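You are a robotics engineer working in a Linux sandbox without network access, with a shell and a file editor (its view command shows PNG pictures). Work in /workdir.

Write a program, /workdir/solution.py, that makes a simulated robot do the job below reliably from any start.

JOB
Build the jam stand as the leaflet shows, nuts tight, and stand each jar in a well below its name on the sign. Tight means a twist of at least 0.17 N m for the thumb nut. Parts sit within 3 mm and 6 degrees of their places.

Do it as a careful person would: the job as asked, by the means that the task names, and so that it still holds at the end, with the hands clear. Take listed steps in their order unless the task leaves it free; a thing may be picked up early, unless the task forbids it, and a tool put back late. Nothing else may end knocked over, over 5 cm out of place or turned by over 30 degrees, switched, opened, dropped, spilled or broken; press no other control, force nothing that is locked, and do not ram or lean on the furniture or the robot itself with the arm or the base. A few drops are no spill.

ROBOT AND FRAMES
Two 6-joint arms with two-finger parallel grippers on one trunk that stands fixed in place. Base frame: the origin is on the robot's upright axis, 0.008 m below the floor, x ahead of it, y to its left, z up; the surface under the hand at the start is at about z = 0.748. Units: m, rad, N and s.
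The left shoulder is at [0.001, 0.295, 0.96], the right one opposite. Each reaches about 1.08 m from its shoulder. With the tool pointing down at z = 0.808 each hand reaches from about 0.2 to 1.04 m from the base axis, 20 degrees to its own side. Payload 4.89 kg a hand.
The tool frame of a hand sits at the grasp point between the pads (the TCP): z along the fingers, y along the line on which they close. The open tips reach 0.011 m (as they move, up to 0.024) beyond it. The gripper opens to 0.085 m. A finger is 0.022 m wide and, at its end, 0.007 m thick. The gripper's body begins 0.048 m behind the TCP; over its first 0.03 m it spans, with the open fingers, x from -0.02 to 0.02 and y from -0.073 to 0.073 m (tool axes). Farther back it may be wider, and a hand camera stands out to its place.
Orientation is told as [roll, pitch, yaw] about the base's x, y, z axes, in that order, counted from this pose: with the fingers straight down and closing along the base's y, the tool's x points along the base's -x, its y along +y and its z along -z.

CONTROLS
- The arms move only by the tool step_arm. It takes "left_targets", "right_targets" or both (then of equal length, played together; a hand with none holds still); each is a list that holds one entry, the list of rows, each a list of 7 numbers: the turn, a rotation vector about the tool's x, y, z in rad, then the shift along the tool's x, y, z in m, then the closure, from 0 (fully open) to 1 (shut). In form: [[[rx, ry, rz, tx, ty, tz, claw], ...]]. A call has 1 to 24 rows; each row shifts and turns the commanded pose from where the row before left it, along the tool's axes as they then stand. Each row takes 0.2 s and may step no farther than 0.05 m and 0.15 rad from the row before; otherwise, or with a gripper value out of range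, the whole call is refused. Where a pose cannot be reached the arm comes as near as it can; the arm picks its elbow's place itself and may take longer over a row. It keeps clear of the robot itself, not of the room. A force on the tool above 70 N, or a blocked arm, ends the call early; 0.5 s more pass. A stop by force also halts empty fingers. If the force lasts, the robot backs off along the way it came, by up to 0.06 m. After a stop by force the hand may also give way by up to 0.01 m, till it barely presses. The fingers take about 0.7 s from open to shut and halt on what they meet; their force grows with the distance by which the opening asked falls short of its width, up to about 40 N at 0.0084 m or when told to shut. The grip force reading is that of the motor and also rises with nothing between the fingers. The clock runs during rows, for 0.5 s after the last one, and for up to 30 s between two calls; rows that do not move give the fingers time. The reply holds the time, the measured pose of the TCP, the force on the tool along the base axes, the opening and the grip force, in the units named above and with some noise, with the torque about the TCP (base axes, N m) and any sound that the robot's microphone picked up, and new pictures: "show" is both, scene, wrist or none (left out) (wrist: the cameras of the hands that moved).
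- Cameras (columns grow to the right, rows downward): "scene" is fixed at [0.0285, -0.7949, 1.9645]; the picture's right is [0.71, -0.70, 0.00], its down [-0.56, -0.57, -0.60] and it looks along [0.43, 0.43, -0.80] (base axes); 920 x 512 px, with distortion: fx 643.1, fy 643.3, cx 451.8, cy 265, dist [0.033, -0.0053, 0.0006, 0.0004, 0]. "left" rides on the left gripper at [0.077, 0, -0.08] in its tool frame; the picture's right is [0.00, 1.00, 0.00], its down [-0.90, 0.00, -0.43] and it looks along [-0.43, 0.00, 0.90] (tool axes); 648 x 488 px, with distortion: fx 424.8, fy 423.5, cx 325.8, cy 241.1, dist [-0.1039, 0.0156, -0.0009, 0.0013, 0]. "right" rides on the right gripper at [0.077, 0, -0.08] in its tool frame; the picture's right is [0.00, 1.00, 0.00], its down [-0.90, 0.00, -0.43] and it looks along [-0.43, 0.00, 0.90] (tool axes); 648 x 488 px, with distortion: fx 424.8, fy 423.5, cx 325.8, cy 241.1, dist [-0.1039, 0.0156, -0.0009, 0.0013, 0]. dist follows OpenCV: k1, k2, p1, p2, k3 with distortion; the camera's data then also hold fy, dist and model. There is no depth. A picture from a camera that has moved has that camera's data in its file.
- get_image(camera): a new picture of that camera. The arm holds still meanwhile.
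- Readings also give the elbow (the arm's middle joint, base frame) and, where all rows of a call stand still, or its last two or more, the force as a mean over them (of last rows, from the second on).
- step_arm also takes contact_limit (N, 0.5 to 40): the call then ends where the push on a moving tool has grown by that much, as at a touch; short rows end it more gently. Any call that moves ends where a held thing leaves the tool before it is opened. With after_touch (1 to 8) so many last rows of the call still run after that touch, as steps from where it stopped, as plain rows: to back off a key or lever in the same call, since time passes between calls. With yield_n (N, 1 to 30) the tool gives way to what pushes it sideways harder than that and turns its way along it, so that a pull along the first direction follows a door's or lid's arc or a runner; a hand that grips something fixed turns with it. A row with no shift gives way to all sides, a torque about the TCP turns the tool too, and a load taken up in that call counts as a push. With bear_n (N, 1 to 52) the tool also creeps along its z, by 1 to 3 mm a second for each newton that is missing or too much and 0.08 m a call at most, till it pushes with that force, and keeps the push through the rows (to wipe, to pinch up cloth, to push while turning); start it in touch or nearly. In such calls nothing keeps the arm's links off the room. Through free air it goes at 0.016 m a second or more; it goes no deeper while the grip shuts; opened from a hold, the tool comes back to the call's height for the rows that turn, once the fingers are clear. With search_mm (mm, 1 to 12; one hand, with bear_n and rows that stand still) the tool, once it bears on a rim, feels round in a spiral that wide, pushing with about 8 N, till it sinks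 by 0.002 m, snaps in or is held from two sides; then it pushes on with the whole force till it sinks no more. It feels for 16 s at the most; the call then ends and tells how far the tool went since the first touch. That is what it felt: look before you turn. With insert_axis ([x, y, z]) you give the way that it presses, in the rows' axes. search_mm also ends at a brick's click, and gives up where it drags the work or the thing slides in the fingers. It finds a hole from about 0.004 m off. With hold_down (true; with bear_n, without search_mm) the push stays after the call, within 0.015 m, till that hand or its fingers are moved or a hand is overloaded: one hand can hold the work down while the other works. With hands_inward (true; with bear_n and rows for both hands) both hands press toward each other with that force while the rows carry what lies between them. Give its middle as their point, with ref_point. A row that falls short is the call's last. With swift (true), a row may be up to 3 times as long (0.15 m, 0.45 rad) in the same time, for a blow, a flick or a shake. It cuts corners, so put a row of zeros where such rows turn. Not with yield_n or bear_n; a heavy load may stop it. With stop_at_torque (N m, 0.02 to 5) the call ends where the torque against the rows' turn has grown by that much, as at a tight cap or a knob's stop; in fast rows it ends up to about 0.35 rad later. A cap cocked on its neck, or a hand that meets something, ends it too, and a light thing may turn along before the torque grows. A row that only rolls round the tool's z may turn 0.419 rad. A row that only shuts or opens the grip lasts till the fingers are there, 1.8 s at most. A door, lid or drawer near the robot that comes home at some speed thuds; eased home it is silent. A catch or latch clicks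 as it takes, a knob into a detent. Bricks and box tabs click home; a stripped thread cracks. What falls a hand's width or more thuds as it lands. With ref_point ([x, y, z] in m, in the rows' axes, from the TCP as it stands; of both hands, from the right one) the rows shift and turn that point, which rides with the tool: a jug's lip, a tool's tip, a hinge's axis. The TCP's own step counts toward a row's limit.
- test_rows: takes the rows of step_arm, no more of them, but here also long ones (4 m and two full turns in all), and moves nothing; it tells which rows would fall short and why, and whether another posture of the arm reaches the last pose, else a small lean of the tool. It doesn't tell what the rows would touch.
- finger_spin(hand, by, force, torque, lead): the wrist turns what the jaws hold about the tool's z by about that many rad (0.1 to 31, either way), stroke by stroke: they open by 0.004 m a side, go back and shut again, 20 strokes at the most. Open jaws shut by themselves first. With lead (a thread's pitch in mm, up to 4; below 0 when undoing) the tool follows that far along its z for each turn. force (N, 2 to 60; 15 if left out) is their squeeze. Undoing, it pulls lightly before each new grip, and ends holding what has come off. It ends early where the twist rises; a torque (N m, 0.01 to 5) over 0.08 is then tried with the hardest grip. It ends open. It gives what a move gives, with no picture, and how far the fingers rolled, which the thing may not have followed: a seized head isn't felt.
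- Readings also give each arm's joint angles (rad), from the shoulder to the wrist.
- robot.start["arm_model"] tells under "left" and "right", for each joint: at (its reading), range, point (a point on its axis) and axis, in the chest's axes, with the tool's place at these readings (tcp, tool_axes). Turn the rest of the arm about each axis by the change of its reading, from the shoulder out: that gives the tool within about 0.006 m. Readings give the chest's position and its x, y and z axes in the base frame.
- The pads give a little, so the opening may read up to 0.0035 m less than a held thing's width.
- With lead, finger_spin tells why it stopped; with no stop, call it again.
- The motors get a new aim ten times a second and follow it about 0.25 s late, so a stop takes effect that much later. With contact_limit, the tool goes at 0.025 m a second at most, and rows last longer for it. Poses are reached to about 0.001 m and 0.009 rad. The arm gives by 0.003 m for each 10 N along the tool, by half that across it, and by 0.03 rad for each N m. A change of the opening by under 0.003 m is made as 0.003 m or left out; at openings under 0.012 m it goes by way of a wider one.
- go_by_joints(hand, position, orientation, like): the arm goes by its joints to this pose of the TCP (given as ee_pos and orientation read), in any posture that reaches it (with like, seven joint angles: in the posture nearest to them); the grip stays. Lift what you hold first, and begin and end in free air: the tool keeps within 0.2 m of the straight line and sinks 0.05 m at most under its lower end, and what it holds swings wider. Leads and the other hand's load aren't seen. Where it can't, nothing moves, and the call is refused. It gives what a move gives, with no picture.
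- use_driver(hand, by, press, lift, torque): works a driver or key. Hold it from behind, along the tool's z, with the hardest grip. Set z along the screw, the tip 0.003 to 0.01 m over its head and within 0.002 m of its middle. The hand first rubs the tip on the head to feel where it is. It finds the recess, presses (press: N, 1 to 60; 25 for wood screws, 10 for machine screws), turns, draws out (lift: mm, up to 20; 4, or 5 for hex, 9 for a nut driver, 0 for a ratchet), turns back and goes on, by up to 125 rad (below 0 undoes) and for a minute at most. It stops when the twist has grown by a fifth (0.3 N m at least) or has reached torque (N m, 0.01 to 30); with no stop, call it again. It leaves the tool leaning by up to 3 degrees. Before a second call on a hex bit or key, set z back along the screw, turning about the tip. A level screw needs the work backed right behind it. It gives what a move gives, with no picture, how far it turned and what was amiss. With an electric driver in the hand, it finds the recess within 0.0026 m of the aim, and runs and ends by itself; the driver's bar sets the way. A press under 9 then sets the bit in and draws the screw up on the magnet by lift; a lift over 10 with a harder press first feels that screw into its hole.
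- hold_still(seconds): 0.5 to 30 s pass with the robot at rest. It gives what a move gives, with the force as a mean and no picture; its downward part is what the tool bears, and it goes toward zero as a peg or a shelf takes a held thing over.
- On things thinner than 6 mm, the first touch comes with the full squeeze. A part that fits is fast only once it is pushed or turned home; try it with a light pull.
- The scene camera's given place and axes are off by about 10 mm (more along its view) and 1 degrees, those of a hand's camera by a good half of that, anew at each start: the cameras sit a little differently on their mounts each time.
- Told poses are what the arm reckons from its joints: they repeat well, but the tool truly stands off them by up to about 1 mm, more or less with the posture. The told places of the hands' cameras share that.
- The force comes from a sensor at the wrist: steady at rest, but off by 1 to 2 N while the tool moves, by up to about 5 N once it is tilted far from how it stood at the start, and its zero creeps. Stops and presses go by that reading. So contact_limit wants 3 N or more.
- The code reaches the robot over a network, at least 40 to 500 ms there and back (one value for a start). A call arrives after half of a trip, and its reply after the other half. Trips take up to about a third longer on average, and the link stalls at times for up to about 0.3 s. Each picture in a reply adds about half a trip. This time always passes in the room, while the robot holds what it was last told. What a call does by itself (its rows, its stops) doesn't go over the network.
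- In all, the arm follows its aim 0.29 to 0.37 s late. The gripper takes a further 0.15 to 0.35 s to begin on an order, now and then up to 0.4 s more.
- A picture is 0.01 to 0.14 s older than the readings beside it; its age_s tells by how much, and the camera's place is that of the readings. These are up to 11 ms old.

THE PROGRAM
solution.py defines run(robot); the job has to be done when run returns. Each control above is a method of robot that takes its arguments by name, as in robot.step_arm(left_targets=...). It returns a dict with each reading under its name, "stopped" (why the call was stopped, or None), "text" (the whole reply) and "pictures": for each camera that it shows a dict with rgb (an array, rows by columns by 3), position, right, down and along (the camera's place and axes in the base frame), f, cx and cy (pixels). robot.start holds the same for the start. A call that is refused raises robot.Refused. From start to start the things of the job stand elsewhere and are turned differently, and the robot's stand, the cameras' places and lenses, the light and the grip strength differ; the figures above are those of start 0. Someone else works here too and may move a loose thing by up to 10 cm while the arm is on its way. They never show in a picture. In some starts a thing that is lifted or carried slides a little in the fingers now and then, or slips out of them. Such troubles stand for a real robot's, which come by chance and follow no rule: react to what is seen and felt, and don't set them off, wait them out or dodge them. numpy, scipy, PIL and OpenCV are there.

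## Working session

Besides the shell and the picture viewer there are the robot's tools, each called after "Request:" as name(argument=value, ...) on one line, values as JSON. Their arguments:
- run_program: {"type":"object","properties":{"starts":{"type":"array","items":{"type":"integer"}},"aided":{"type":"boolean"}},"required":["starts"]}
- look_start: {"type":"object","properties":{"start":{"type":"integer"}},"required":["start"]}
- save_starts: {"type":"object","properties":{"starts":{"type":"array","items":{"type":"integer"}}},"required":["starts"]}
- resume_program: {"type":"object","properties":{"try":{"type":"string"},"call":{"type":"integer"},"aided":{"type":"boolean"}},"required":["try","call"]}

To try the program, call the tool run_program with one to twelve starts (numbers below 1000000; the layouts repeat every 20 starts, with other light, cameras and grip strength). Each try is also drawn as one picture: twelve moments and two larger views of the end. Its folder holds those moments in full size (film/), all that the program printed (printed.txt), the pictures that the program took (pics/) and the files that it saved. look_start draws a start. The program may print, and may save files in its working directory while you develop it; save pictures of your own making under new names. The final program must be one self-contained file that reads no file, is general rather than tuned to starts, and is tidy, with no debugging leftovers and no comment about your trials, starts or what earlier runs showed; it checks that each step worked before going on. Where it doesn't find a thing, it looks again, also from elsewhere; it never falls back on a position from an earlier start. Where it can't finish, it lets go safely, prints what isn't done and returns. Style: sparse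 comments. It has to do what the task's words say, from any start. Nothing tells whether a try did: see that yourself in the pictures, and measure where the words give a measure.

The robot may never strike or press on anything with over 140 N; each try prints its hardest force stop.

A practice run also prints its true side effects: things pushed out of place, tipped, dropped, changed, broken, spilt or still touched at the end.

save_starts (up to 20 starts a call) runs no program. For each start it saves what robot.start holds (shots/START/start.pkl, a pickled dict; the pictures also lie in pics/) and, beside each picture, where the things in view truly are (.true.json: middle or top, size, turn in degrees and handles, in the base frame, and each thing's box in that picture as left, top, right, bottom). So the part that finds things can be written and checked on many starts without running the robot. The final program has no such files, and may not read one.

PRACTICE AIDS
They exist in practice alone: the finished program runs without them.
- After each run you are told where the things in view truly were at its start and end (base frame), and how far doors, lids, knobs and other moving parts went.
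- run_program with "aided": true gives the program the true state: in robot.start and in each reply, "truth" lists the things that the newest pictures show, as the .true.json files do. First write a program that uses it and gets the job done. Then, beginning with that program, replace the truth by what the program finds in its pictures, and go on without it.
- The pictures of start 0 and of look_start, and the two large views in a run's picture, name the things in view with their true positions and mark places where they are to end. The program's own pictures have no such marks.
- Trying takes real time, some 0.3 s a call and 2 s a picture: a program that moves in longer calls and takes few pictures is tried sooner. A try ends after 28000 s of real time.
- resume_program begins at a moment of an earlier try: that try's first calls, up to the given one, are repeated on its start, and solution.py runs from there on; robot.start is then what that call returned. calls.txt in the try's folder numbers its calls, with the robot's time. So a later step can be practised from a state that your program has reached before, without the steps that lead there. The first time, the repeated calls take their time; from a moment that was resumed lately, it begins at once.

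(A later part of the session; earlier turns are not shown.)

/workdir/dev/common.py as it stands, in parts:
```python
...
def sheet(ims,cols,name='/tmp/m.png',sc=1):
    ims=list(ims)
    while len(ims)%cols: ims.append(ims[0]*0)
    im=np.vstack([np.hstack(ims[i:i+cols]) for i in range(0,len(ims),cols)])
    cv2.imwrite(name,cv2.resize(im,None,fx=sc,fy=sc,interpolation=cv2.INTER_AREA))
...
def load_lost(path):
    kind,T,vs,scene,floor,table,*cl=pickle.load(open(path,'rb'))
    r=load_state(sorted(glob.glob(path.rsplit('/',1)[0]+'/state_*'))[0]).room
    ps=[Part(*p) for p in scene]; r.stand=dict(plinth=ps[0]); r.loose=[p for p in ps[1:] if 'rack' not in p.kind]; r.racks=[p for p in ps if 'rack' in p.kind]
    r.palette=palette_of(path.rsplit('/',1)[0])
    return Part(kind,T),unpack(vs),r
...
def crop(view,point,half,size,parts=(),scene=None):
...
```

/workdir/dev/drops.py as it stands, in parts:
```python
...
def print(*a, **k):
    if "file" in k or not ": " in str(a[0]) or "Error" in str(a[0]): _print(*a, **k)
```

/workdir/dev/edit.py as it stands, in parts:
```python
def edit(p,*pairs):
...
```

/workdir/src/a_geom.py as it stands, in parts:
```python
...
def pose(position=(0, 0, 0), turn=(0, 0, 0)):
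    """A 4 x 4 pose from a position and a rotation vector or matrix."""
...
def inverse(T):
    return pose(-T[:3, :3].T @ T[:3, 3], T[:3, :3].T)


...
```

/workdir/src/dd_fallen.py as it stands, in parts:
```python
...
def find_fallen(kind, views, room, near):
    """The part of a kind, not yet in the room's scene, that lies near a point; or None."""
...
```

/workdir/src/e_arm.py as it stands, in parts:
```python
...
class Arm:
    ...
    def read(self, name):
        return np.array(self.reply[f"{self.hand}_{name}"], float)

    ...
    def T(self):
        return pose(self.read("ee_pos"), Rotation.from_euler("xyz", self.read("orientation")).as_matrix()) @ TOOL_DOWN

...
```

```bash
cd /workdir && cat src/h_handle.py src/j_job.py
```

```text
# ---------------------------------------------------------------- handling one part

HOVER = 0.028
SLACK = 0.008
TIGHT = 0.28                    # N m, with a margin over the 0.17 asked for
THREAD = 12 * np.pi             # the turn that takes a nut from the stud's tip to its seat


def side_steps(kind, height, rings):
    """Steps along and across a part that lead round the place where it was held up."""
    places = [np.zeros(3)]
    for radius in (0.8, 1.5, 2.2)[:rings + (kind in ("rail", "sign"))]:
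        if kind in ("rail", "sign"):
            angles = np.array([0, np.pi]) + np.pi / 2 * (height > 0.0205)
        else:
            angles = 2 * np.pi * np.arange(0, 1, 1 / round(7 * radius)) + np.pi / 2
        places += [radius * MM * np.array([np.cos(angle), np.sin(angle), 0]) for angle in angles] + places[:1]
    return np.diff(places, axis=0) * dict(cheek=(0.6, 1, 0), nut=1.7).get(kind, 1)


class Handler:
    def __init__(self, room):
        self.room = room

    def grasp(self, plan, way):
        """Brings the open fingers round the part, from the direction given, and shuts them on it."""
        arm, part = plan.arm, plan.part
        goal = part.T @ plan.pick @ plan.grip
        arm.slide(shifted(goal, 0.05 * way))
        if arm.feel(goal, 6) and (arm.T - goal)[:3, 3] @ way > 0.003:
            raise Lost(part, "or something beside it was in the fingers' way")
        arm.set_fingers(0)
        note("  closed", arm.opening, arm.wrench, arm.read("grip_force"))
        if abs(arm.opening - span(part, plan.grip) + 0.001) > 0.0035:
            raise Lost(part, "was not between the fingers")
        grip, across = inverse(part.T @ plan.pick) @ arm.T, plan.grip[:3, 1]
        centred = grip[:3, 3] - across * ((grip - plan.grip)[:3, 3] @ across)
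        arm.load, arm.grip = part, pose(centred, swing(grip[:3, 1], across)) @ pose(turn=grip[:3, :3])

    def pick(self, plan):
        room, arm, part = self.room, plan.arm, plan.part
        room.park(room.other(arm))
        arm.set_fingers(span(part, plan.grip) + SLACK)
        way = way_out(part.T @ plan.pick @ plan.grip)
        room.travel(arm, shifted(part.T @ plan.pick @ plan.grip, 0.07 * way))
        before, views = part.T, [arm.look()]
        score = settle(part, views, room.scene, rise=0.2)
        note("pick", part.kind, arm.hand, "evidence %.2f" % score, (part.T - before)[:3, 3] / MM)
        if score < 0.5 or norm(part.T[:3, 3] - before[:3, 3]) > 0.007:
            note(show("moved", views, [part], room.scene))
            raise Lost(part, "is not where it was")
        for other in room.loose:
            if is_gone(other, views, room.scene):
                note(show("gone", views, [other], room.scene))
                raise Lost(other, "has been moved")
        self.grasp(plan, way)
        axis = (part.T @ plan.pick)[:3, 2]
        lift = (0.025 if part.kind in RACKED else 0.014) * (axis if axis[2] > 0.97 else UP)
        if arm.feel(shifted(arm.aim, lift), 15):
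            raise Lost(part, "did not come free")

    def hand_over(self, plan):
        room, part, giver, sequel = self.room, plan.part, plan.arm, plan.sequel
        room.travel(giver, plan.place() @ plan.grip)
        sequel.arm.set_fingers(part.shape.width + 2.5 * SLACK)
        room.travel(sequel.arm, part.T @ sequel.pick @ sequel.grip @ BACK)
        views, pads = [room.look(arm) for arm in room.arms], giver.T @ pose((0, 0, 0.016))
        search([part], views, Freedom([part], (2, 1, 2), (1, 4, 1), pads), room.scene, 25)
        fit([part], views, [Freedom([part], 2, 2, pads)], room.scene, (2, 1, 0.5))
        note("  handover slid", (giver.grip @ inverse(giver.T) @ part.T)[:3, 3] / MM, turn_of(giver.grip @ inverse(giver.T) @ part.T) / DEG, evidence(part, views, room.scene))
        note(show("handover", views, [part], room.scene))
        if evidence(part, views, room.scene) < 0.5:
            raise Trouble(f"the {part.kind} cannot be made out in the {giver.hand} hand")
        self.grasp(sequel, -(part.T @ sequel.pick @ sequel.grip)[:3, 2])
        giver.load = None
        giver.set_fingers(giver.opening + 1.5 * SLACK)
        giver.slide(giver.aim @ BACK)

    def watch(self, helper, goal, load):
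        """The other hand's pictures of a load that hangs over its place."""
        s, facing = helper.side, wrap(2 * yaw_of(self.room.plinth.T)) / 2
        target = goal[:3, 3] + 0.04 * UP + (0 if load.shape.round else 0.07 * s * goal[1, 0] * goal[:3, 0])
        views = self.room.look_round(helper, [(target, facing - s * 88 * DEG, 45 * DEG, 0.3),
                                              (target, facing - s * 25 * DEG, 50 * DEG, 0.33)])
        return views

    def gauge(self, arm, others):
        """Measures where the load is in the fingers, where it may have slid, together with the stand below it."""
        room, load, own = self.room, arm.load, arm.look()
        views, pads = [own, *others], arm.T @ pose((0, 0, 0.012))
        room.follow_stand(views)
        start, results = load.T, []
        for sunk in MM * np.array([0, 0, 6, 12, 18, 24, 30]):
            load.T = shifted(start, -sunk * UP)
            if load.distance(pads[:3, 3]) > 0.014:
                break
            if results:
                search([load], views, Freedom([load], (4, 0, 4), (0, 4, 0), pads), room.scene, 15)
            fit([load], views, [Freedom([load], (2, 0.3, 2), (0.3, 2, 0.3), pads)], room.scene, (2, 1))
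            results.append((agreement([load], views, room.scene), load.T))
            if results[-1][0] > 0.8:
                break
        score, load.T = max(results, key=lambda result: result[0], default=(0, start))
        freedoms = [Freedom([load], (1, 0.3, 1), (0.3, 1, 0.3), pads), Freedom([own, load], 0.5, 0.05, pads),
                    resting(list(room.stand.values()), 1, 0, 0.3)]
        freedoms += [resting([part], 0.4, 0.1, 0.15) for part in room.frame[1:]]
        freedoms += [Freedom([view], 0.5, 0.05) for view in others]
        fit(room.frame + [load], views, freedoms, room.scene, (1.5, 1, 0.4))
        note("  gauge", len(views), "slid", (arm.grip @ inverse(arm.T) @ load.T)[:3, 3] / MM, turn_of(arm.grip @ inverse(arm.T) @ load.T) / DEG,
             "ev", np.array([r[0] for r in results]), "%.2f" % agreement([room.plinth], views, room.scene))
        note(show(load.kind, views, room.frame + [load], room.scene))
        arm.grip = inverse(load.T) @ arm.T

    def line_up(self, arm, T):
        """Brings the load exactly to a pose in free air, and returns the force and moment felt there."""
        arm.align(shifted(T, 0.0054 * UP) @ arm.grip, 0.01 if arm.load.shape.round else 0.0011)
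        return np.mean([arm.nudge((*0.6 * (T - arm.load.T)[:2, 3], -0.0018)) for _ in range(3)], 0)

    def lower(self, arm, goal, effort):
        """Lowers the load into its seat, one end first, and tries close beside wherever it is held up.
        Returns whether it came to rest on the seat."""
        load, down = arm.load, -0.0015 * UP
        half = np.inf if load.shape.round else min(load.shape.high[0], SPAN * MM)
        slope = 0 if load.shape.round else 0.029
        zero = self.line_up(arm, shifted(goal, (ENTRY[load.kind] + 0.003 + 0.12 * slope) * UP) @ pitched(slope))
        held_at, steps, shifts = np.inf, iter(()), [down]
        for _ in range(110):
            force, moment = (arm.nudge(*shifts) - zero).reshape(2, 3)
            height, shifts = load.T[2, 3] - goal[2, 3], [down]
            note("     .", (inverse(goal) @ load.T)[:3, 3] / MM, force @ goal[:3, :3], moment @ goal[:3, :3])
            if slope and height < 0.0062:
                arm.play([arm.aim @ inverse(arm.grip) @ pitched(-slope) @ arm.grip])
                slope = 0
            elif force[2] + abs(moment @ goal[:3, 1]) / half > 0.9 + effort:
                if height < 0.003:
                    return True
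                if height < held_at - 0.003:
                    held_at, steps = height, iter(side_steps(load.kind, height, effort))
                step = next(steps, None)
                note("    held at %.1f" % (height / MM))
                if step is None:
                    break
                lift = (0.0015 + 0.0003 * np.clip(force[2], 0, 8)) * UP
                shifts = [lift, goal[:3, :3] @ step + 0.0005 * UP, -lift - 0.0005 * UP]
            elif height < -0.003:
                break
        return False

    def set_on_stud(self, arm, goal, effort):
        """Feels the stud's tip with the nut's face, then looks for the place where the nut sinks deeper."""
        aside = 0.003 * goal[:3, 1]
        zero = self.line_up(arm, shifted(goal, aside + (ENTRY["nut"] + 0.003) * UP))
        heights = []
        for step in (-aside, *side_steps("nut", 0, effort), None):
            if not any((arm.nudge(-0.0013 * UP) - zero)[2] > 2.5 for _ in range(9)):
                return False
            heights.append(arm.load.T[2, 3] - goal[2, 3])
            note("    held at %.1f" % (heights[-1] / MM))
            if heights[-1] < max(heights) - 0.0013:
                return True
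            if step is not None:
                arm.nudge((0.003 + (arm.T - arm.aim)[2, 3]) * UP, step)
        return False

    def nut_height(self, arm, nut, goal):
        """How far the nut on its stud stands above its seat."""
        room, views, results = self.room, [arm.look()], []
        for guess in (0, 0.003, 0.006):
            nut.T = shifted(goal, guess * UP)
            fit([nut], views, [resting([nut], 0.7, 1.5, 0)], room.scene, (1.5, 0.7, 0.3))
            results.append((agreement([nut], views, room.scene), nut.T))
        score, nut.T = max(results, key=lambda result: result[0])
        note("  nut at", (inverse(goal) @ nut.T)[:3, 3] / MM, "ev %.2f" % score)
        if score < 0.4:
            note(show("spin", views, [nut], room.scene))
            raise Lost(nut, "came off its stud")
        return nut.T[2, 3] - goal[2, 3]

    def screw(self, arm, goal):
        """Spins the nut down till it has twice taken the full twist. A nut that jams is taken off again."""
        nut, arm.load = arm.load, None
        rolled = firm = 0
        for _ in range(9):
            slipping = rolled > 1.3 * THREAD
            stopped = arm.spin(3 if firm or slipping else 31, 0.8 * TIGHT if slipping else TIGHT)
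            rolled += arm.reply["fingers rolled"]
            note("  spin", (inverse(goal) @ arm.T)[:3, 3] / MM, sounds(arm.reply))
            down = self.nut_height(arm, nut, goal) < (0.004 if rolled > 0.85 * THREAD else 0.0025)
            firm += down and "torque asked" in stopped
            if firm == 2:
                return True
            arm.slide(pose(nut.T[:3, 3] + (0.0055 + tip_reach(nut.shape.width)) * UP)
                      @ yawed(yaw_of(arm.T @ TOOL_DOWN)) @ TOOL_DOWN)
            if "twist" in stopped and not down:
                break
        if firm:
            return True
        for _ in range(4):
            arm.spin(-31, 2 * TIGHT)
            note("  unspin", sounds(arm.reply), arm.opening)
            if arm.opening < nut.shape.width + 0.002:
                arm.load, arm.claw = nut, 1.0
                return False
        raise Stuck("a nut is stuck on its stud")

    def release(self, arm):
        """Opens the fingers a little and draws the hand straight up."""
        if arm.claw == 1:
            arm.load = None
            arm.set_fingers(arm.opening + SLACK)
        arm.slide(shifted(arm.aim, 0.07 * UP), 0.01)

    def put(self, plan):
        room, arm, part, place = self.room, plan.arm, plan.part, plan.place
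        helper, hover = room.other(arm), (ENTRY[part.kind] + HOVER) * UP
        room.park(helper)
        room.travel(arm, shifted(place() @ plan.put @ arm.grip, hover))
        for effort in (1, 2, 3):
            others = self.watch(helper, place(), part)
            self.gauge(arm, others)
            goal = place() @ plan.put
            if norm((part.T - goal)[:2, 3]) > 0.012:
                room.park(helper)
                room.travel(arm, shifted(goal @ arm.grip, hover))
                continue
            if part.kind == "nut":
                if self.set_on_stud(arm, goal, effort) and self.screw(arm, goal):
                    break
            elif self.lower(arm, goal, effort):
                break
            arm.feel(shifted(arm.aim, hover - (part.T - goal)[2, 3] * UP), 12)
        else:
            raise Trouble(f"the {part.kind} does not go into its place")
        self.release(arm)
        views = [arm.look()] + ([room.look(helper)] if others else [])
        if not room.seated(part, goal @ inverse(plan.put), views):
            raise Lost(part, "is not in its place")

    def set_down(self, arm, spot):
        """Stands the load on the table."""
        part = arm.load
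        self.room.park(self.room.other(arm))
        self.room.travel(arm, shifted(spot @ arm.grip, 0.035 * UP))
        arm.feel(shifted(arm.aim, -0.042 * UP), 4, 0.002)
        self.release(arm)
        part.T = spot


# ---------------------------------------------------------------- the job

class Job:
    def __init__(self, robot):
        self.robot, self.room = robot, Room(robot)
        self.planner, self.handler = Planner(self.room), Handler(self.room)
        self.jams, self.jar_order, self.plan = JAMS, (JAMS, JAMS), None

    def inspect(self, part, sight, reader):
        """What the reader makes of a part's face. Sight is the heading, in the part's frame, along which it is seen."""
        room, views, reading = self.room, [], None
        arm = room.nearer_arm(part.middle)
        target = apply(part.T, part.shape.middle - yawed(sight)[:3, 0] * part.shape.high)
        for aside, slant in ((0, 35), (0, 22), (40, 40), (-40, 40)):
            if not reading:
                heading = wrap(yaw_of(part.T) + sight + aside * DEG)
                views += room.look_round(arm, [(target, heading, slant * DEG, 0.33)])
                reading = reader(part, views, room.scene)
        return reading

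    def read_face(self, part, sight, reader):
        """Finds the marked face of a part, on the robot's side first, and turns the part's frame to suit."""
        if np.cos(yaw_of(part.T) + sight) < 0:
            part.T = part.T @ HALF_TURN
        reading = self.inspect(part, sight, reader)
        if not reading:
            part.T = part.T @ HALF_TURN
        if reading is None:
            reading = self.inspect(part, sight, reader)
        if reading is None:
            raise Trouble(f"the front of the {part.kind} cannot be made out")
        return reading

    def prepare(self):
        room = self.room
        room.survey()
        self.read_face(room.plinth, 0, shows_label)
        for kind in KIT:
            room.find_missing(kind)
        for part in room.loose:
            if part.kind == "sign":
                self.jams = self.read_face(part, -np.pi / 2, read_sign)
            if part.kind in ("sign", "cheek") and part.T[2, 3] > room.floor + 0.0025:
                offset = (0, 0.02 * (part.kind == "sign"), -0.005)
                room.racks.append(Part(part.kind + " rack", part.T @ pose(offset)))
        ways = {jam: sorted(norm(part.middle - room.plinth.middle) for part in room.loose if part.kind == jam)
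                for jam in JAMS}
        self.jar_order = [sorted(JAMS, key=lambda jam: ways[jam][turn:]) for turn in (0, 1)]

    def slot(self, side):
        plinth = self.room.plinth.T
        return plinth @ pose(np.array([0, SIDE[side] * np.sign(plinth[1, 1]) * SPAN, 20 - SLOT[2]]) * MM)

    def on_cheek(self, side, x, z):
        return self.room.stand[f"{side} cheek"].T @ pose(np.array([x, 0, z]) * MM)

    def across(self, x, z):
        a, b = (self.on_cheek(side, x, z)[:3, 3] for side in HANDS)
        along = (a - b) * np.sign(self.room.plinth.T[1, 1])
        return pose((a + b) / 2) @ yawed(np.arctan2(along[1], along[0]))

    def well(self, level, jam):
        x = WELLS[self.jams.index(jam)]
        return self.room.stand[f"{level} shelf"].T @ pose(np.array([x, 0, 14 - WELL[1]]) * MM)

    def steps(self):
        """The leaflet's steps: a name, the kind of part, and a function that tells its place."""
        steps = [(f"{side} cheek", "cheek", partial(self.slot, side)) for side in HANDS]
        sunk = NOTCH[2] + HALVING[1]
        steps.append(("rail", "rail", partial(self.across, -NOTCH[0], STEPS[0] - sunk)))
        for level, x, z in zip(("lower", "upper"), STUDS, STEPS):
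            steps.append((f"{level} shelf", "shelf", partial(self.across, x, z)))
            steps += [(f"{level} {side} nut", "nut", partial(self.on_cheek, side, x, z + 14)) for side in HANDS]
        steps.append(("sign", "sign", partial(self.across, NOTCH[0], 135 - sunk)))
        for level, jams in zip(("upper", "lower"), self.jar_order):
            steps += [(f"{level} {jam} jar", jam, partial(self.well, level, jam)) for jam in jams]
        return steps

    def choose(self, kind, place):
        """The next move toward getting a part of the kind to its place. A part that has strayed goes first."""
        room, planner = self.room, self.planner
        parts = [part for part in room.loose if part.kind == kind]
        if not parts:
            raise Trouble(f"no {kind} is to be seen")
        halt = partial(self.slot, "right") if kind == "cheek" and "left cheek" not in room.stand else None
        plans = [plan for plan in (planner.toward(part, place, halt) for part in parts) if plan.cost < np.inf]
        if plans:
            plan = min(plans, key=lambda p: (not p.part.strayed, p.cost + 30 * norm(p.part.middle - place()[:3, 3])))
        else:
            plan = planner.make_room(parts[0], place)
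        if plan.cost == np.inf:
            raise Lost(parts[0], "cannot be grasped where it lies")
        note("==", plan.part.kind, plan.arm.hand, "cost %.1f tilt %.0f" % (plan.cost, np.arcsin(plan.grip[2, 0]) / DEG), plan.grip[:3, 3] / MM, "handover" if plan.sequel else "relay" * (plan.place is not place), "t", plan.arm.reply["time"])
        return plan

    def install(self, name, kind, place):
        room, handler = self.room, self.handler
        for _ in range(6):
            if name in room.stand:
                return
            if not any(arm.load for arm in room.arms):
                note(checkpoint(self, "%s %d" % (name, _calls[0])) if any(p.strayed for p in room.loose) else None)
                self.plan = self.choose(kind, place)
                handler.pick(self.plan)
            if self.plan.sequel:
                handler.hand_over(self.plan)
                self.plan = self.plan.sequel
            plan = self.plan
            if plan.place()[2, 3] < room.floor + 0.003:
                handler.set_down(plan.arm, plan.place() @ plan.put)
                continue
            handler.put(plan)
            if plan.place is place:
                room.loose.remove(plan.part)
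                room.stand[name] = plan.part
        raise Trouble(f"the {kind} takes too many moves")

    def retrieve(self, part, name, kind, place):
        """Looks round for a part that was lost, and for any other that it has disturbed."""
        room, near = self.room, part.middle
        for arm in room.arms:
            if norm(arm.T[:3, 3] - near) < 0.2:
                self.handler.release(arm)
        room.loose.remove(part)
        views = room.look_over(np.r_[near[:2], room.floor + 0.03], 0.44)
        note(dump("lost", part, views, room))
        if views and part.kind == kind != "nut" and norm((near - place()[:3, 3])[:2]) < 0.03:
            if room.seated(part, place(), views):
                room.stand[name] = part
                return
        gone = [other for other in room.loose if is_gone(other, views, room.scene)]
        room.loose = [other for other in room.loose if other not in gone]
        for missing in [part, *gone]:
            room.recover(missing.kind, views, near, 0.35)

    def complete(self, name, kind, place):
        """Carries out one step, and tries again where it goes wrong."""
        room, lost, troubles = self.room, None, Counter()
        while name not in room.stand:
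            if max(troubles.values(), default=0) == 4:
                raise Stuck(f"the {name} could not be fitted")
            try:
                if lost in room.loose:
                    self.retrieve(lost, name, kind, place)
                room.find_missing(kind)
                self.install(name, kind, place)
            except (Trouble, self.robot.Refused) as trouble:
                print(f"{name}: {trouble}")
                note("!!", name, trouble)
                lost = getattr(trouble, "part", None)
                troubles[str(trouble) if isinstance(trouble, Trouble) else "refused"] += 1

    def withdraw(self):
        """Sets down whatever is still held and takes both hands clear."""
        room = self.room
        for arm in sorted(room.arms, key=lambda arm: arm.load is None):
            try:
                if arm.load:
                    self.handler.set_down(arm, self.planner.free_spot(arm.load))
                room.park(arm)
            except (Trouble, self.robot.Refused) as trouble:
                print(trouble)


def run(robot):
    job = Job(robot)
    try:
        job.prepare()
        for step in job.steps():
            note(checkpoint(job, step[0]))
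            job.complete(*step)
    except (Stuck, Trouble, robot.Refused) as trouble:
        print(f"Stopped: {trouble}")
    job.withdraw()
    undone = [name for name, _, _ in job.steps() if name not in job.room.stand]
    print("Not done: " + ", ".join(undone) if undone else "The stand is built and stocked.")
```

```bash
cd /workdir && cat dev/common.py dev/edit.py dev/hooks.py build.py dev/drops.py dev/t11.py; ls runs | tail -30; df -h /workdir /tmp | tail -2
```

```text
import pickle,glob,sys,time,json
note=lambda *a:None
keep=dump=checkpoint=show=lambda *a:None
_calls=[0]
for f in sorted(glob.glob('/workdir/src/*.py')): exec(compile(open(f).read(),f,'exec'))
np.set_printoptions(suppress=True,linewidth=200,precision=2)
def truth_parts(things):
    out={}
    for t in things:
        n=t['name']; k={'stand plinth':'plinth','stepped cheek':'cheek','cross rail':'rail','jam sign':'sign','jar shelf':'shelf','thumb nut':'nut'}.get(n,n.split()[0])
        y=t['yaw']+{'plinth':90,'cheek':90,'sign':180,'rail':180}.get(k,0)
        c=np.array(t['centre'])-[0,0,t['size'][2]/2]
        out[(k,tuple(np.round(t['centre'],3)))]=Part(k,pose(c,(0,0,y*DEG)))
    return list(out.values())
def draw(view,parts,scene=None,sc=1):
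    im=cv2.resize(view.rgb[:,:,::-1],None,fx=sc,fy=sc,interpolation=cv2.INTER_CUBIC)
    m=cv2.resize(view.free,None,fx=sc,fy=sc); cs,_=cv2.findContours(m,cv2.RETR_LIST,cv2.CHAIN_APPROX_NONE); cv2.drawContours(im,cs,-1,(255,255,0),1)
    for e in read_edges(parts,[view],scene or parts,0):
        miss,clear=e.match(1.5)
        for p,m,c in zip(e.at,miss,clear):
            cv2.circle(im,tuple(((p+0.5)*sc*16-8).round().astype(int).tolist()),20,(0,255,0) if abs(m)<1 and c>0.25 else (255,0,255),-1,cv2.LINE_AA,4)
    return im[::-1,::-1].copy()
def sheet(ims,cols,name='/tmp/m.png',sc=1):
    ims=list(ims)
    while len(ims)%cols: ims.append(ims[0]*0)
    im=np.vstack([np.hstack(ims[i:i+cols]) for i in range(0,len(ims),cols)])
    cv2.imwrite(name,cv2.resize(im,None,fx=sc,fy=sc,interpolation=cv2.INTER_AREA))
def load_survey(run):
    d=pickle.load(open(f'{run}/log.pkl','rb'))
    things=list(d['start']['truth'])
    for l in d['log']: things+=l['own'].get('truth',[])
    st=d['start']
    cams={h:Camera(inverse(pose(st[h+'_ee_pos'],Rotation.from_euler('xyz',st[h+'_orientation']).as_matrix())@TOOL_DOWN)@told_pose(st['pictures'][h])) for h in HANDS}
    views=[View(l['pic'],cams[l['hand']],l['read'][l['hand']+'_opening']) for l in d['log']]
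    for v,l in zip(views,d['log']): v.tag=l['tag']; v.read=l['read']; v.hand=l['hand']
    for h in HANDS: cams[h].balance([v for v in views if v.hand==h and v.tag=='survey'])
    return views,truth_parts(things),d
def load_state(path):
    state=pickle.load(open(path,'rb'))
    fake=dict(position=np.zeros(3), right=np.eye(3)[0], down=np.eye(3)[1], along=np.eye(3)[2])
    class R: start=dict(state["arms"][0][2], pictures=dict(left=fake, right=fake)); Refused=KeyError
    job=Job(R); r=job.room
    r.table, r.floor, r.clutter, job.jams = state["table"], state["floor"], KDTree(state["clutter"].astype(float)), state["jams"]
    r.stand = {k: Part(*p) for k, p in state["stand"].items()}; r.loose = [Part(*p) for p in state["loose"]]; r.racks = [Part(*p) for p in state["racks"]]
    for a, (cam, claw, reply) in zip(r.arms, state["arms"]): vars(a.camera).update(cam); a.claw, a.aim = claw; a.reply = reply
    return job
def put_arm(a,T,opening=0.085):
    a.reply=dict(a.reply); a.aim=T; a.reply[a.hand+'_ee_pos']=T[:3,3]; a.reply[a.hand+'_orientation']=Rotation.from_matrix((T@TOOL_DOWN)[:3,:3]).as_euler('xyz'); a.reply[a.hand+'_opening']=opening
def unpack(ds):
    out=[]; cams={}
    for d in ds:
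        v=View.__new__(View); vars(v).update(d); k=d['camera']['white'].tobytes()
        if k not in cams: cams[k]=Camera.__new__(Camera); vars(cams[k]).update(d['camera'])
        v.camera=cams[k]; v.smooth=cv2.GaussianBlur(v.rgb.astype(np.float32),(0,0),0.6); out.append(v)
    return out
def load_lost(path):
    kind,T,vs,scene,floor,table,*cl=pickle.load(open(path,'rb'))
    r=load_state(sorted(glob.glob(path.rsplit('/',1)[0]+'/state_*'))[0]).room
    ps=[Part(*p) for p in scene]; r.stand=dict(plinth=ps[0]); r.loose=[p for p in ps[1:] if 'rack' not in p.kind]; r.racks=[p for p in ps if 'rack' in p.kind]
    r.palette=palette_of(path.rsplit('/',1)[0])
    return Part(kind,T),unpack(vs),r
def palette_of(run):
    import os
    f=run+'/palette.pkl'
    if os.path.exists(f): p=Palette.__new__(Palette); p.density=pickle.load(open(f,'rb')); return p
    job,views=load_pics(run,1,60); p=Palette(views[:20],job.room.parts); pickle.dump(p.density,open(f,'wb')); return p
def crop(view,point,half,size,parts=(),scene=None):
    c=view.project(point); h=half*view.focal[0]/norm(view.eye-point); s=size/2/h
    M=np.array([[-s,0,size/2+s*c[0]],[0,-s,size/2+s*c[1]]])
    im=cv2.warpAffine(view.rgb[:,:,::-1].copy(),M,(size,size),flags=cv2.INTER_CUBIC)
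    for e in read_edges(parts,[view],scene or parts,0):
        miss,clear=e.match(1.5)
        for p,m,k in zip(e.at,miss,clear):
            cv2.circle(im,tuple(((M@[*p,1])*16).round().astype(int).tolist()),16,(0,255,0) if abs(m)<1.5 and k>0.25 else (255,0,255),-1,cv2.LINE_AA,4)
    return im
def load_pics(run,first,last,job=None):
    job=job or load_state(run+'/state_left_cheek.pkl'); out=[]
    for f in sorted(glob.glob(run+'/pics/*.json')):
        n,h=f.split('/')[-1][:-5].split('_')[:2]
        if first<=int(n)<=last and h in HANDS:
            d=json.load(open(f)); d['rgb']=cv2.imread(f[:-4]+'png')[:,:,::-1]
            out.append(View(d,job.room.arms[HANDS.index(h)].camera,0.085))
    return job,out
def edit(p,*pairs):
    p='/workdir/'+p; s=open(p).read()
    for a,b in pairs:
        if isinstance(a,tuple):
            i=s.index(a[0]); j=s.index(a[1],i) if a[1] else len(s); s=s[:i]+b+s[j:]
        else:
            assert s.count(a)==1,(p,a,s.count(a)); s=s.replace(a,b)
    open(p,'w').write(s)


# ================= development hooks
import pickle, base64, zlib, traceback, time as _time, re as _re
np.set_printoptions(suppress=True, linewidth=250, precision=2)
_log = []
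_calls = [0]
def note(*a):
    if a == (None,): return
    with open("log.txt", "a") as f: print(*[round(float(x), 4) if isinstance(x, (float, np.floating)) else x for x in a], file=f)
def keep(name, data):
    pickle.dump(data, open(name + ".pkl", "wb"))
def pack(views):
    return [dict(vars(v), smooth=None, tints={}, camera=vars(v.camera)) for v in views]
def sounds(reply):
    return " | ".join(l for l in reply["text"].splitlines() if not _re.match(r"(time|left_|right_|chest|left joints|right joints)", l))
def show(name, views, parts, scene):
    ims = []
    for view in views:
        im = cv2.resize(view.rgb[:, :, ::-1], None, fx=1, fy=1); sc = 1
        cs, _ = cv2.findContours(cv2.resize(view.free, None, fx=sc, fy=sc), cv2.RETR_LIST, cv2.CHAIN_APPROX_NONE); cv2.drawContours(im, cs, -1, (255, 255, 0), 1)
        for e in read_edges(parts, [view], scene, 0):
            miss, clear = e.match(1.5)
            for p, m, c in zip(e.at, miss, clear):
                cv2.circle(im, tuple(((p + 0.5) * sc * 16 - 8).round().astype(int).tolist()), 13, (0, 255, 0) if abs(m) < 1 and c > 0.25 else (255, 0, 255), -1, cv2.LINE_AA, 4)
        ims.append(im[::-1, ::-1])
    cv2.imwrite("v%04d_%s.jpg" % (_calls[0], name), np.hstack(ims))
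def dump(name, part, views, room, found=None):
    keep("%s_%d" % (name, _calls[0]), (part.kind, part.T, pack(views), [(p.kind, p.T) for p in room.scene if p is not part], room.floor, room.table, room.clutter.data.astype("f2")))
    if found: note("  found", _calls[0], found.kind, found.middle.round(3).tolist(), found.T[2, :3], "%.2f" % evidence(found, views, room.scene))
class _Stop(BaseException): pass
def checkpoint(job, name):
    r = job.room
    if name in r.stand: return
    ser = lambda p: (p.kind, p.T, p.strayed)
    state = dict(calls=_calls[0], table=r.table, floor=r.floor, clutter=r.clutter.data.astype("f2"), stand={k: ser(p) for k, p in r.stand.items()}, loose=[ser(p) for p in r.loose],
                 racks=[ser(p) for p in r.racks], jams=job.jams, jar_order=job.jar_order, palette={k: (v * 1e3).astype("f2") for k, v in r.palette.density.items()}, arms=[(vars(a.camera), (a.claw, a.aim), {k: v for k, v in a.reply.items() if k not in ("pictures", "arm_model", "truth")}) for a in r.arms])
    keep("state_" + name.replace(" ", "_"), state)
    if name == STOP_AT: raise _Stop()
    return "-- %s call %d cpu %.0f" % (name, _calls[0], _time.process_time())
class _Robot:
    def __init__(self, robot): self._r = robot; self.start = robot.start; self.Refused = robot.Refused
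    def __getattr__(self, name):
        f = getattr(self._r, name)
        def call(**kw):
            _calls[0] += 1
            r = f(**kw)
            if name != "get_image":
                h = kw.get("hand") or ("left" if "left_targets" in kw else "right")
                with open("trace.txt", "a") as t:
                    print(_calls[0], name, h, r.get("time"), {k: (len(v[0]) if "targets" in k else v) for k, v in kw.items()}, *[r.get(h + "_" + k) for k in ("ee_pos", "orientation", "contact_force", "moment", "opening")], sounds(r), file=t)
            return r
        return call
_run = run
def run(robot):
    robot = _Robot(robot)
    if STATE:
        state = pickle.loads(zlib.decompress(base64.b64decode(STATE)))
        _calls[0] = state["calls"]
        fake = dict(position=np.zeros(3), right=np.eye(3)[0], down=np.eye(3)[1], along=np.eye(3)[2])
        robot.start = dict(state["arms"][0][2], pictures=dict(left=fake, right=fake))
        def prepare(job):
            r = job.room
            r.table, r.floor, r.clutter, job.jams = state["table"], state["floor"], KDTree(state["clutter"].astype(float)), state["jams"]
            r.palette = Palette([], []); r.palette.density = {k: v.astype(float) / 1e3 for k, v in state["palette"].items()}; job.jar_order = state["jar_order"]
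            r.stand = {k: Part(*p) for k, p in state["stand"].items()}; r.loose = [Part(*p) for p in state["loose"]]; r.racks = [Part(*p) for p in state["racks"]]
            for a, (cam, claw, reply) in zip(r.arms, state["arms"]): vars(a.camera).update(cam); a.claw, a.aim = claw; a.reply = reply
        Job.prepare = prepare
    try:
        _run(robot)
    except _Stop: pass
    except Exception:
        note(traceback.format_exc()); print(traceback.format_exc()[-300:])
# build.py [final] [stop=<step name>] [state=<file>] [extra=<file>]
import sys,glob,re,base64,zlib,pickle,ast
src=''.join(open(f).read() for f in sorted(glob.glob('/workdir/src/*.py')))
o=dict(a.split('=') for a in sys.argv[1:] if '=' in a)
if 'final' in sys.argv:
    L=src.split('\n'); drop=set()
    for n in ast.walk(ast.parse(src)):
        if isinstance(n,ast.Expr) and isinstance(n.value,ast.Call) and getattr(n.value.func,'id','')=='note': drop|=set(range(n.lineno-1,n.end_lineno))
    src='\n'.join(l for i,l in enumerate(L) if i not in drop)
else:
    st=base64.b64encode(zlib.compress(open(o['state'],'rb').read())).decode() if 'state' in o else ''
    if st: print('resume at call',pickle.load(open(o['state'],'rb'))['calls'])
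    src+=open('/workdir/dev/hooks.py').read()+'\nSTOP_AT=%r\nSTATE=%r\n'%(o.get('stop','').replace('_',' '),st)
    if 'extra' in o: src+=open(o['extra']).read()
compile(src,'solution.py','exec'); open('/workdir/solution.py','w').write(src); print(src.count('\n'),'lines')

# ---- dev: let go of the load somewhere on its way
_drop = []; _dropped = {}
_rng = np.random.default_rng(int(_time.time() * 1000) % 2 ** 31)
_low = Room.low_route
def _low_route(self, arm, goal):
    poses = _low(self, arm, goal); part = arm.load
    if poses and len(poses) > 8 and _dropped.get(id(part), 0) < MAX_DROPS and _rng.random() < DROP.get(part.kind, 0):
        _dropped[id(part)] = _dropped.get(id(part), 0) + 1
        _drop[:] = [int(_rng.integers(len(poses))), max(0, 1 - (arm.opening + 0.007) / OPEN)]
        note("DROP", part.kind, _drop[0], len(poses))
    else:
        _dropped[id(part)] = MAX_DROPS
    return poses
Room.low_route = _low_route
def _step_arm(self, **kw):
    f = _Robot.__getattr__(self, "step_arm")
    if not _drop: return f(**kw)
    key = "left_targets" if "left_targets" in kw else "right_targets"; rows = kw[key][0]
    if _drop[0] >= len(rows):
        _drop[0] -= len(rows); r = f(**kw)
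        if r["stopped"]: _drop.clear()
        return r
    k, claw = _drop; _drop.clear()
    f(**{key: [rows[:k] + [row[:6] + [claw] for row in rows[k:k + 2]]]})
    return dict(f(**{key: [[[0] * 6 + [1]] * 3]}), stopped="let go")
_Robot.step_arm = _step_arm
_steps = Job.steps
Job.steps = lambda self: [s for s in _steps(self) if not any(w in s[0] for w in SKIP)]
if QUICK_NUTS:
    def _screw(self, arm, goal):
        arm.load = None; arm.spin(9, TIGHT); return True
    Handler.screw = _screw
    _seated = Room.seated
    def _seat(self, part, place, views):
        if part.kind != "nut": return _seated(self, part, place, views)
        part.T = shifted(place, 0.005 * UP); return True
    Room.seated = _seat
_complete = Job.complete
def _go_on(self, name, kind, place):
    try: _complete(self, name, kind, place)
    except Stuck:
        if not SHAPES[kind].round: raise
        r = self.room; note("GIVEN UP", name)
        for p in [p for p in r.loose if p.kind == kind and p.strayed]: r.loose.remove(p); r.racks.append(p)
        KIT[kind] = sum(p.kind == kind for p in r.parts)
Job.complete = _go_on
_print = print
def print(*a, **k):
    if "file" in k or not ": " in str(a[0]) or "Error" in str(a[0]): _print(*a, **k)
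exec(open('/workdir/dev/common.py').read())
if '-v' in sys.argv: note=print
ims=[]
for f in [a for a in sys.argv[1:] if a[0]!='-']:
    part,views,r=load_lost(f); t=time.time(); scene=r.scene
    pk=[part.T[:3,3]] if 'close' in f else list(itertools.islice(Volume(part.kind,views,r,part.middle,0.35).peaks(),3)); t1=time.time()
    p=find_fallen(part.kind,views,r,pk[0]) if pk else None
    print(f[5:],part.kind,np.array(pk[:1]).round(2).tolist(),p and (p.middle.round(4).tolist(),p.T[2,:3].round(2).tolist(),float(round(evidence(p,views,scene),2))),'%.1f %.1f'%(t1-t,time.time()-t1))
    ims+=[crop(v,p.middle if p else pk[0] if pk else part.middle,part.shape.radius*(1.2 if p else 2),190,[p] if p else [],scene) for v in ((views*4)[:4] if '-4' in sys.argv else views[1:3])]
sheet(ims,8)
018_start14
018_start3
018_start4
018_start5
018_start6
018_start7
019_start1
019_start12
019_start14
019_start3
019_start4
019_start5
019_start6
019_start7
020_start40
020_start42
020_start48
020_start49
020_start50
020_start51
020_start55
020_start56
021_start41
021_start47
021_start52
021_start53
021_start57
021_start58
021_start59
021_start60
/dev/vda        252G  6.9G   75G   9% /
/dev/vda        252G  6.9G   75G   9% /
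```

```bash
cd /workdir && python - <<'E'
from dev.edit import edit
edit('src/a_geom.py',('''    return pose(-T[:3, :3].T @ T[:3, 3], T[:3, :3].T)''','''    return np.linalg.inv(T)'''))
E
grep -h "found" runs/021_*/log.txt | grep -v nut | head -70; cat > /tmp/j1.py <<'E'
exec(open('/workdir/dev/common.py').read())
ims=[]
for f in sys.argv[1:]:
    part,views,r=load_lost(f)
    p=find_fallen(part.kind,views,r,part.T[:3,3])
    print(f,p and (p.middle,p.T[:3,2]))
    ims+=[crop(v,p.middle if p else part.T[:3,3],0.042,380,[p] if p else [],r.scene) for v in (views*4)[:4]]
sheet(ims,4)
E
python /tmp/j1.py runs/021_start58/close_750.pkl runs/021_start57/close_802.pkl
```

```text
  found 626 blackberry [0.655, -0.335, 0.76] [0. 0. 1.] 0.97
  found 654 blackberry [0.739, -0.395, 0.758] [ 0.86 -0.51 -0.  ] 0.84
  found 682 blackberry [0.618, -0.365, 0.76] [ 0. -0.  1.] 0.90
  found 745 gooseberry [0.751, -0.247, 0.83] [-0.26 -0.22  0.94] 0.96
  found 805 apricot [0.668, -0.512, 0.76] [0. 0. 1.] 0.99
  found 867 strawberry [0.797, -0.104, 0.826] [-0.88 -0.41  0.23] 0.78
  found 896 strawberry [0.626, 0.008, 0.761] [ 0. -0.  1.] 0.92
  found 925 strawberry [0.682, 0.009, 0.758] [0.03 1.   0.  ] 0.81
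  found 995 blackberry [0.646, -0.3, 0.76] [-0.  0.  1.] 0.99
  found 1023 blackberry [0.617, -0.253, 0.76] [-0.  0.  1.] 0.93
  found 1051 blackberry [0.672, -0.258, 0.76] [ 0. -0.  1.] 0.91
  found 85 apricot [0.448, -0.312, 0.767] [-0. -0.  1.] 0.97
  found 1047 blackberry [0.528, -0.291, 0.765] [-0.14 -0.99 -0.  ] 0.81
  found 1109 strawberry [0.616, -0.084, 0.773] [-0.14 -0.88  0.45] 0.88
  found 1138 strawberry [0.561, -0.032, 0.765] [0.98 0.17 0.  ] 0.78
  found 1211 gooseberry [0.612, -0.097, 0.765] [ 0.38 -0.92  0.  ] 0.73
  found 709 blackberry [0.818, -0.277, 0.768] [-0. -0.  1.] 0.94
  found 902 strawberry [0.784, 0.175, 0.835] [ 0.59  0.74 -0.3 ] 0.78
  found 990 apricot [0.759, 0.099, 0.84] [0. 0. 1.] 0.98
  found 557 apricot [0.529, -0.204, 0.759] [0. 0. 1.] 0.96
  found 620 gooseberry [0.654, -0.041, 0.825] [-0.94  0.15  0.3 ] 0.86
  found 694 strawberry [0.64, 0.06, 0.824] [-0.94 -0.28  0.2 ] 0.90
  found 723 strawberry [0.705, 0.079, 0.881] [-0.  0.  1.] 0.91
  found 850 gooseberry [0.544, -0.15, 0.759] [0. 0. 1.] 0.98
  found 880 gooseberry [0.55, -0.082, 0.763] [ 0.34 -0.86  0.39] 0.84
  found 942 strawberry [0.534, -0.119, 0.759] [-0.  0.  1.] 0.98
  found 437 shelf [0.535, 0.313, 0.755] [-0. -0.  1.] 0.96
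  found 564 gooseberry [0.441, 0.019, 0.772] [-0. -0.  1.] 0.97
  found 743 apricot [0.546, 0.002, 0.787] [ 0. -0.  1.] 0.98
  found 774 apricot [0.476, 0.188, 0.77] [-0.97 -0.26  0.  ] 0.80
  found 802 apricot [0.489, 0.17, 0.77] [-0.54  0.84 -0.  ] 0.62
  found 824 apricot [0.489, 0.17, 0.77] [ 0. -1. -0.] 0.75
  found 845 apricot [0.489, 0.17, 0.77] [ 0.93  0.36 -0.  ] 0.68
  found 906 gooseberry [0.581, -0.112, 0.773] [-0.  0.  1.] 0.97
  found 726 apricot [0.622, -0.109, 0.756] [-0.32 -0.95  0.  ] 0.68
  found 750 apricot [0.622, -0.108, 0.757] [-0.14  0.99 -0.  ] 0.76
  found 773 apricot [0.622, -0.108, 0.757] [-1.    0.07 -0.  ] 0.75
  found 796 apricot [0.622, -0.109, 0.757] [ 0.18 -0.98 -0.  ] 0.85
  found 819 apricot [0.622, -0.108, 0.757] [ 0.99 -0.12 -0.  ] 0.84
  found 853 gooseberry [0.642, -0.221, 0.756] [ 0.74 -0.68 -0.  ] 0.64
  found 964 blackberry [0.834, -0.129, 0.782] [-0. -0.  1.] 0.98
  found 1027 strawberry [0.649, 0.008, 0.759] [-0. -0.  1.] 0.85
  found 1079 gooseberry [0.72, -0.261, 0.757] [-0.6 -0.8  0. ] 0.84
  found 680 blackberry [0.559, -0.279, 0.764] [-0.75 -0.67 -0.  ] 0.84
  found 712 blackberry [0.58, 0.183, 0.765] [0.03 1.   0.  ] 0.82
  found 740 blackberry [0.674, 0.114, 0.765] [-0.02 -1.    0.  ] 0.76
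  found 779 gooseberry [0.75, -0.354, 0.764] [-0.26  0.97 -0.  ] 0.72
  found 808 gooseberry [0.545, -0.25, 0.764] [1.   0.04 0.  ] 0.75
  found 876 strawberry [0.624, 0.106, 0.765] [-0.02 -1.   -0.  ] 0.74
  found 898 strawberry [0.625, 0.105, 0.765] [-1.    0.07  0.  ] 0.82
  found 1014 strawberry [0.688, 0.012, 0.834] [ 0.71 -0.64 -0.3 ] 0.72
  found 1042 strawberry [0.566, 0.062, 0.764] [ 0.98 -0.2  -0.  ] 0.72
runs/021_start58/close_750.pkl (array([ 0.62, -0.11,  0.76]), array([ 0.9 ,  0.43, -0.  ]))
runs/021_start57/close_802.pkl (array([0.49, 0.17, 0.77]), array([ 0.7 ,  0.71, -0.  ]))
```

View /tmp/m.png

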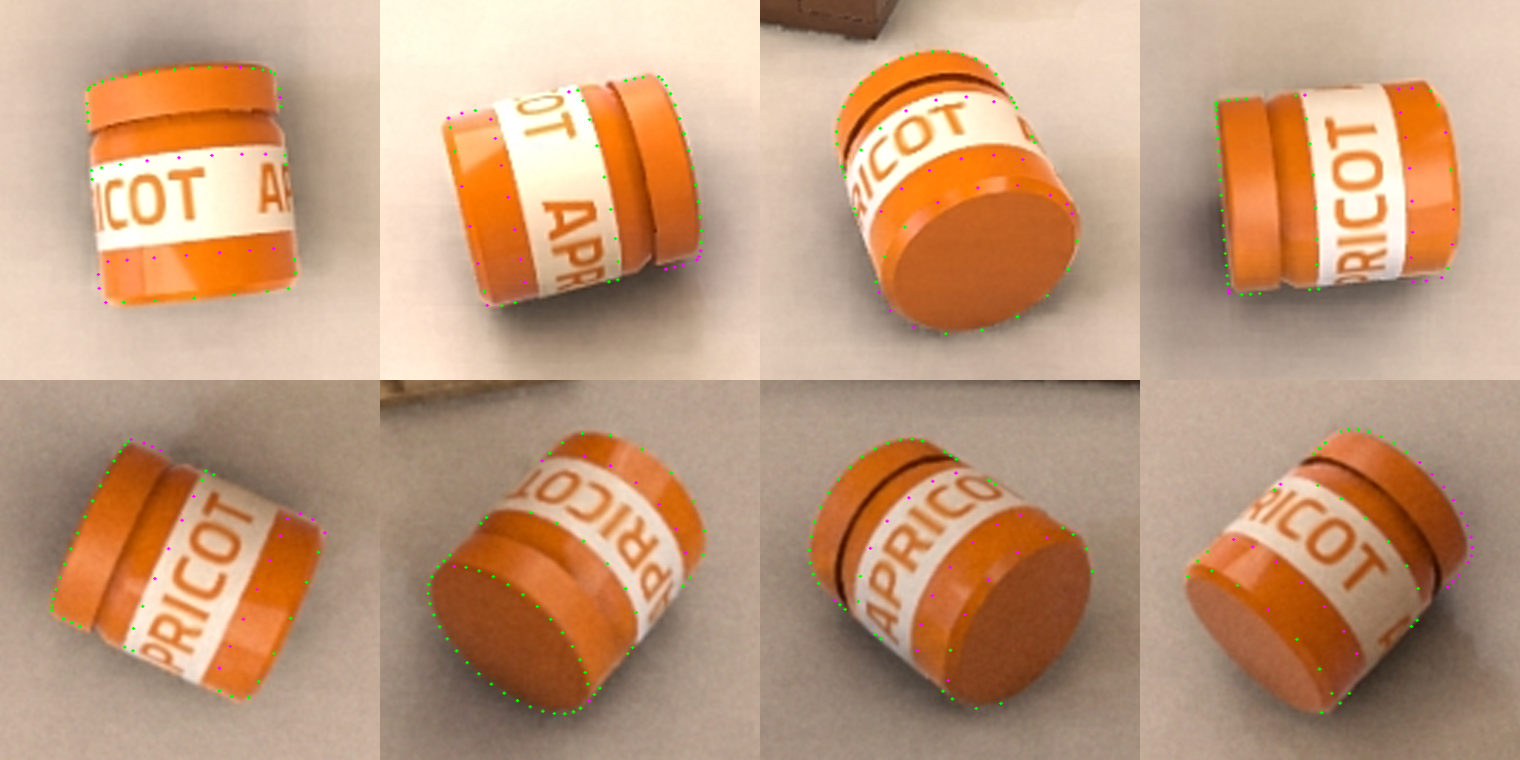

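```bash
cd /workdir && python /tmp/j1.py runs/021_start41/close_654.pkl runs/021_start41/close_925.pkl runs/021_start58/close_853.pkl runs/021_start59/close_876.pkl
```

```text
runs/021_start41/close_654.pkl (array([ 0.74, -0.39,  0.76]), array([-0.92, -0.39,  0.  ]))
runs/021_start41/close_925.pkl (array([0.68, 0.01, 0.76]), array([-0.5 , -0.87,  0.  ]))
runs/021_start58/close_853.pkl (array([ 0.64, -0.22,  0.76]), array([ 0.93, -0.37, -0.  ]))
runs/021_start59/close_876.pkl (array([0.62, 0.11, 0.76]), array([ 0.76, -0.64,  0.  ]))
```

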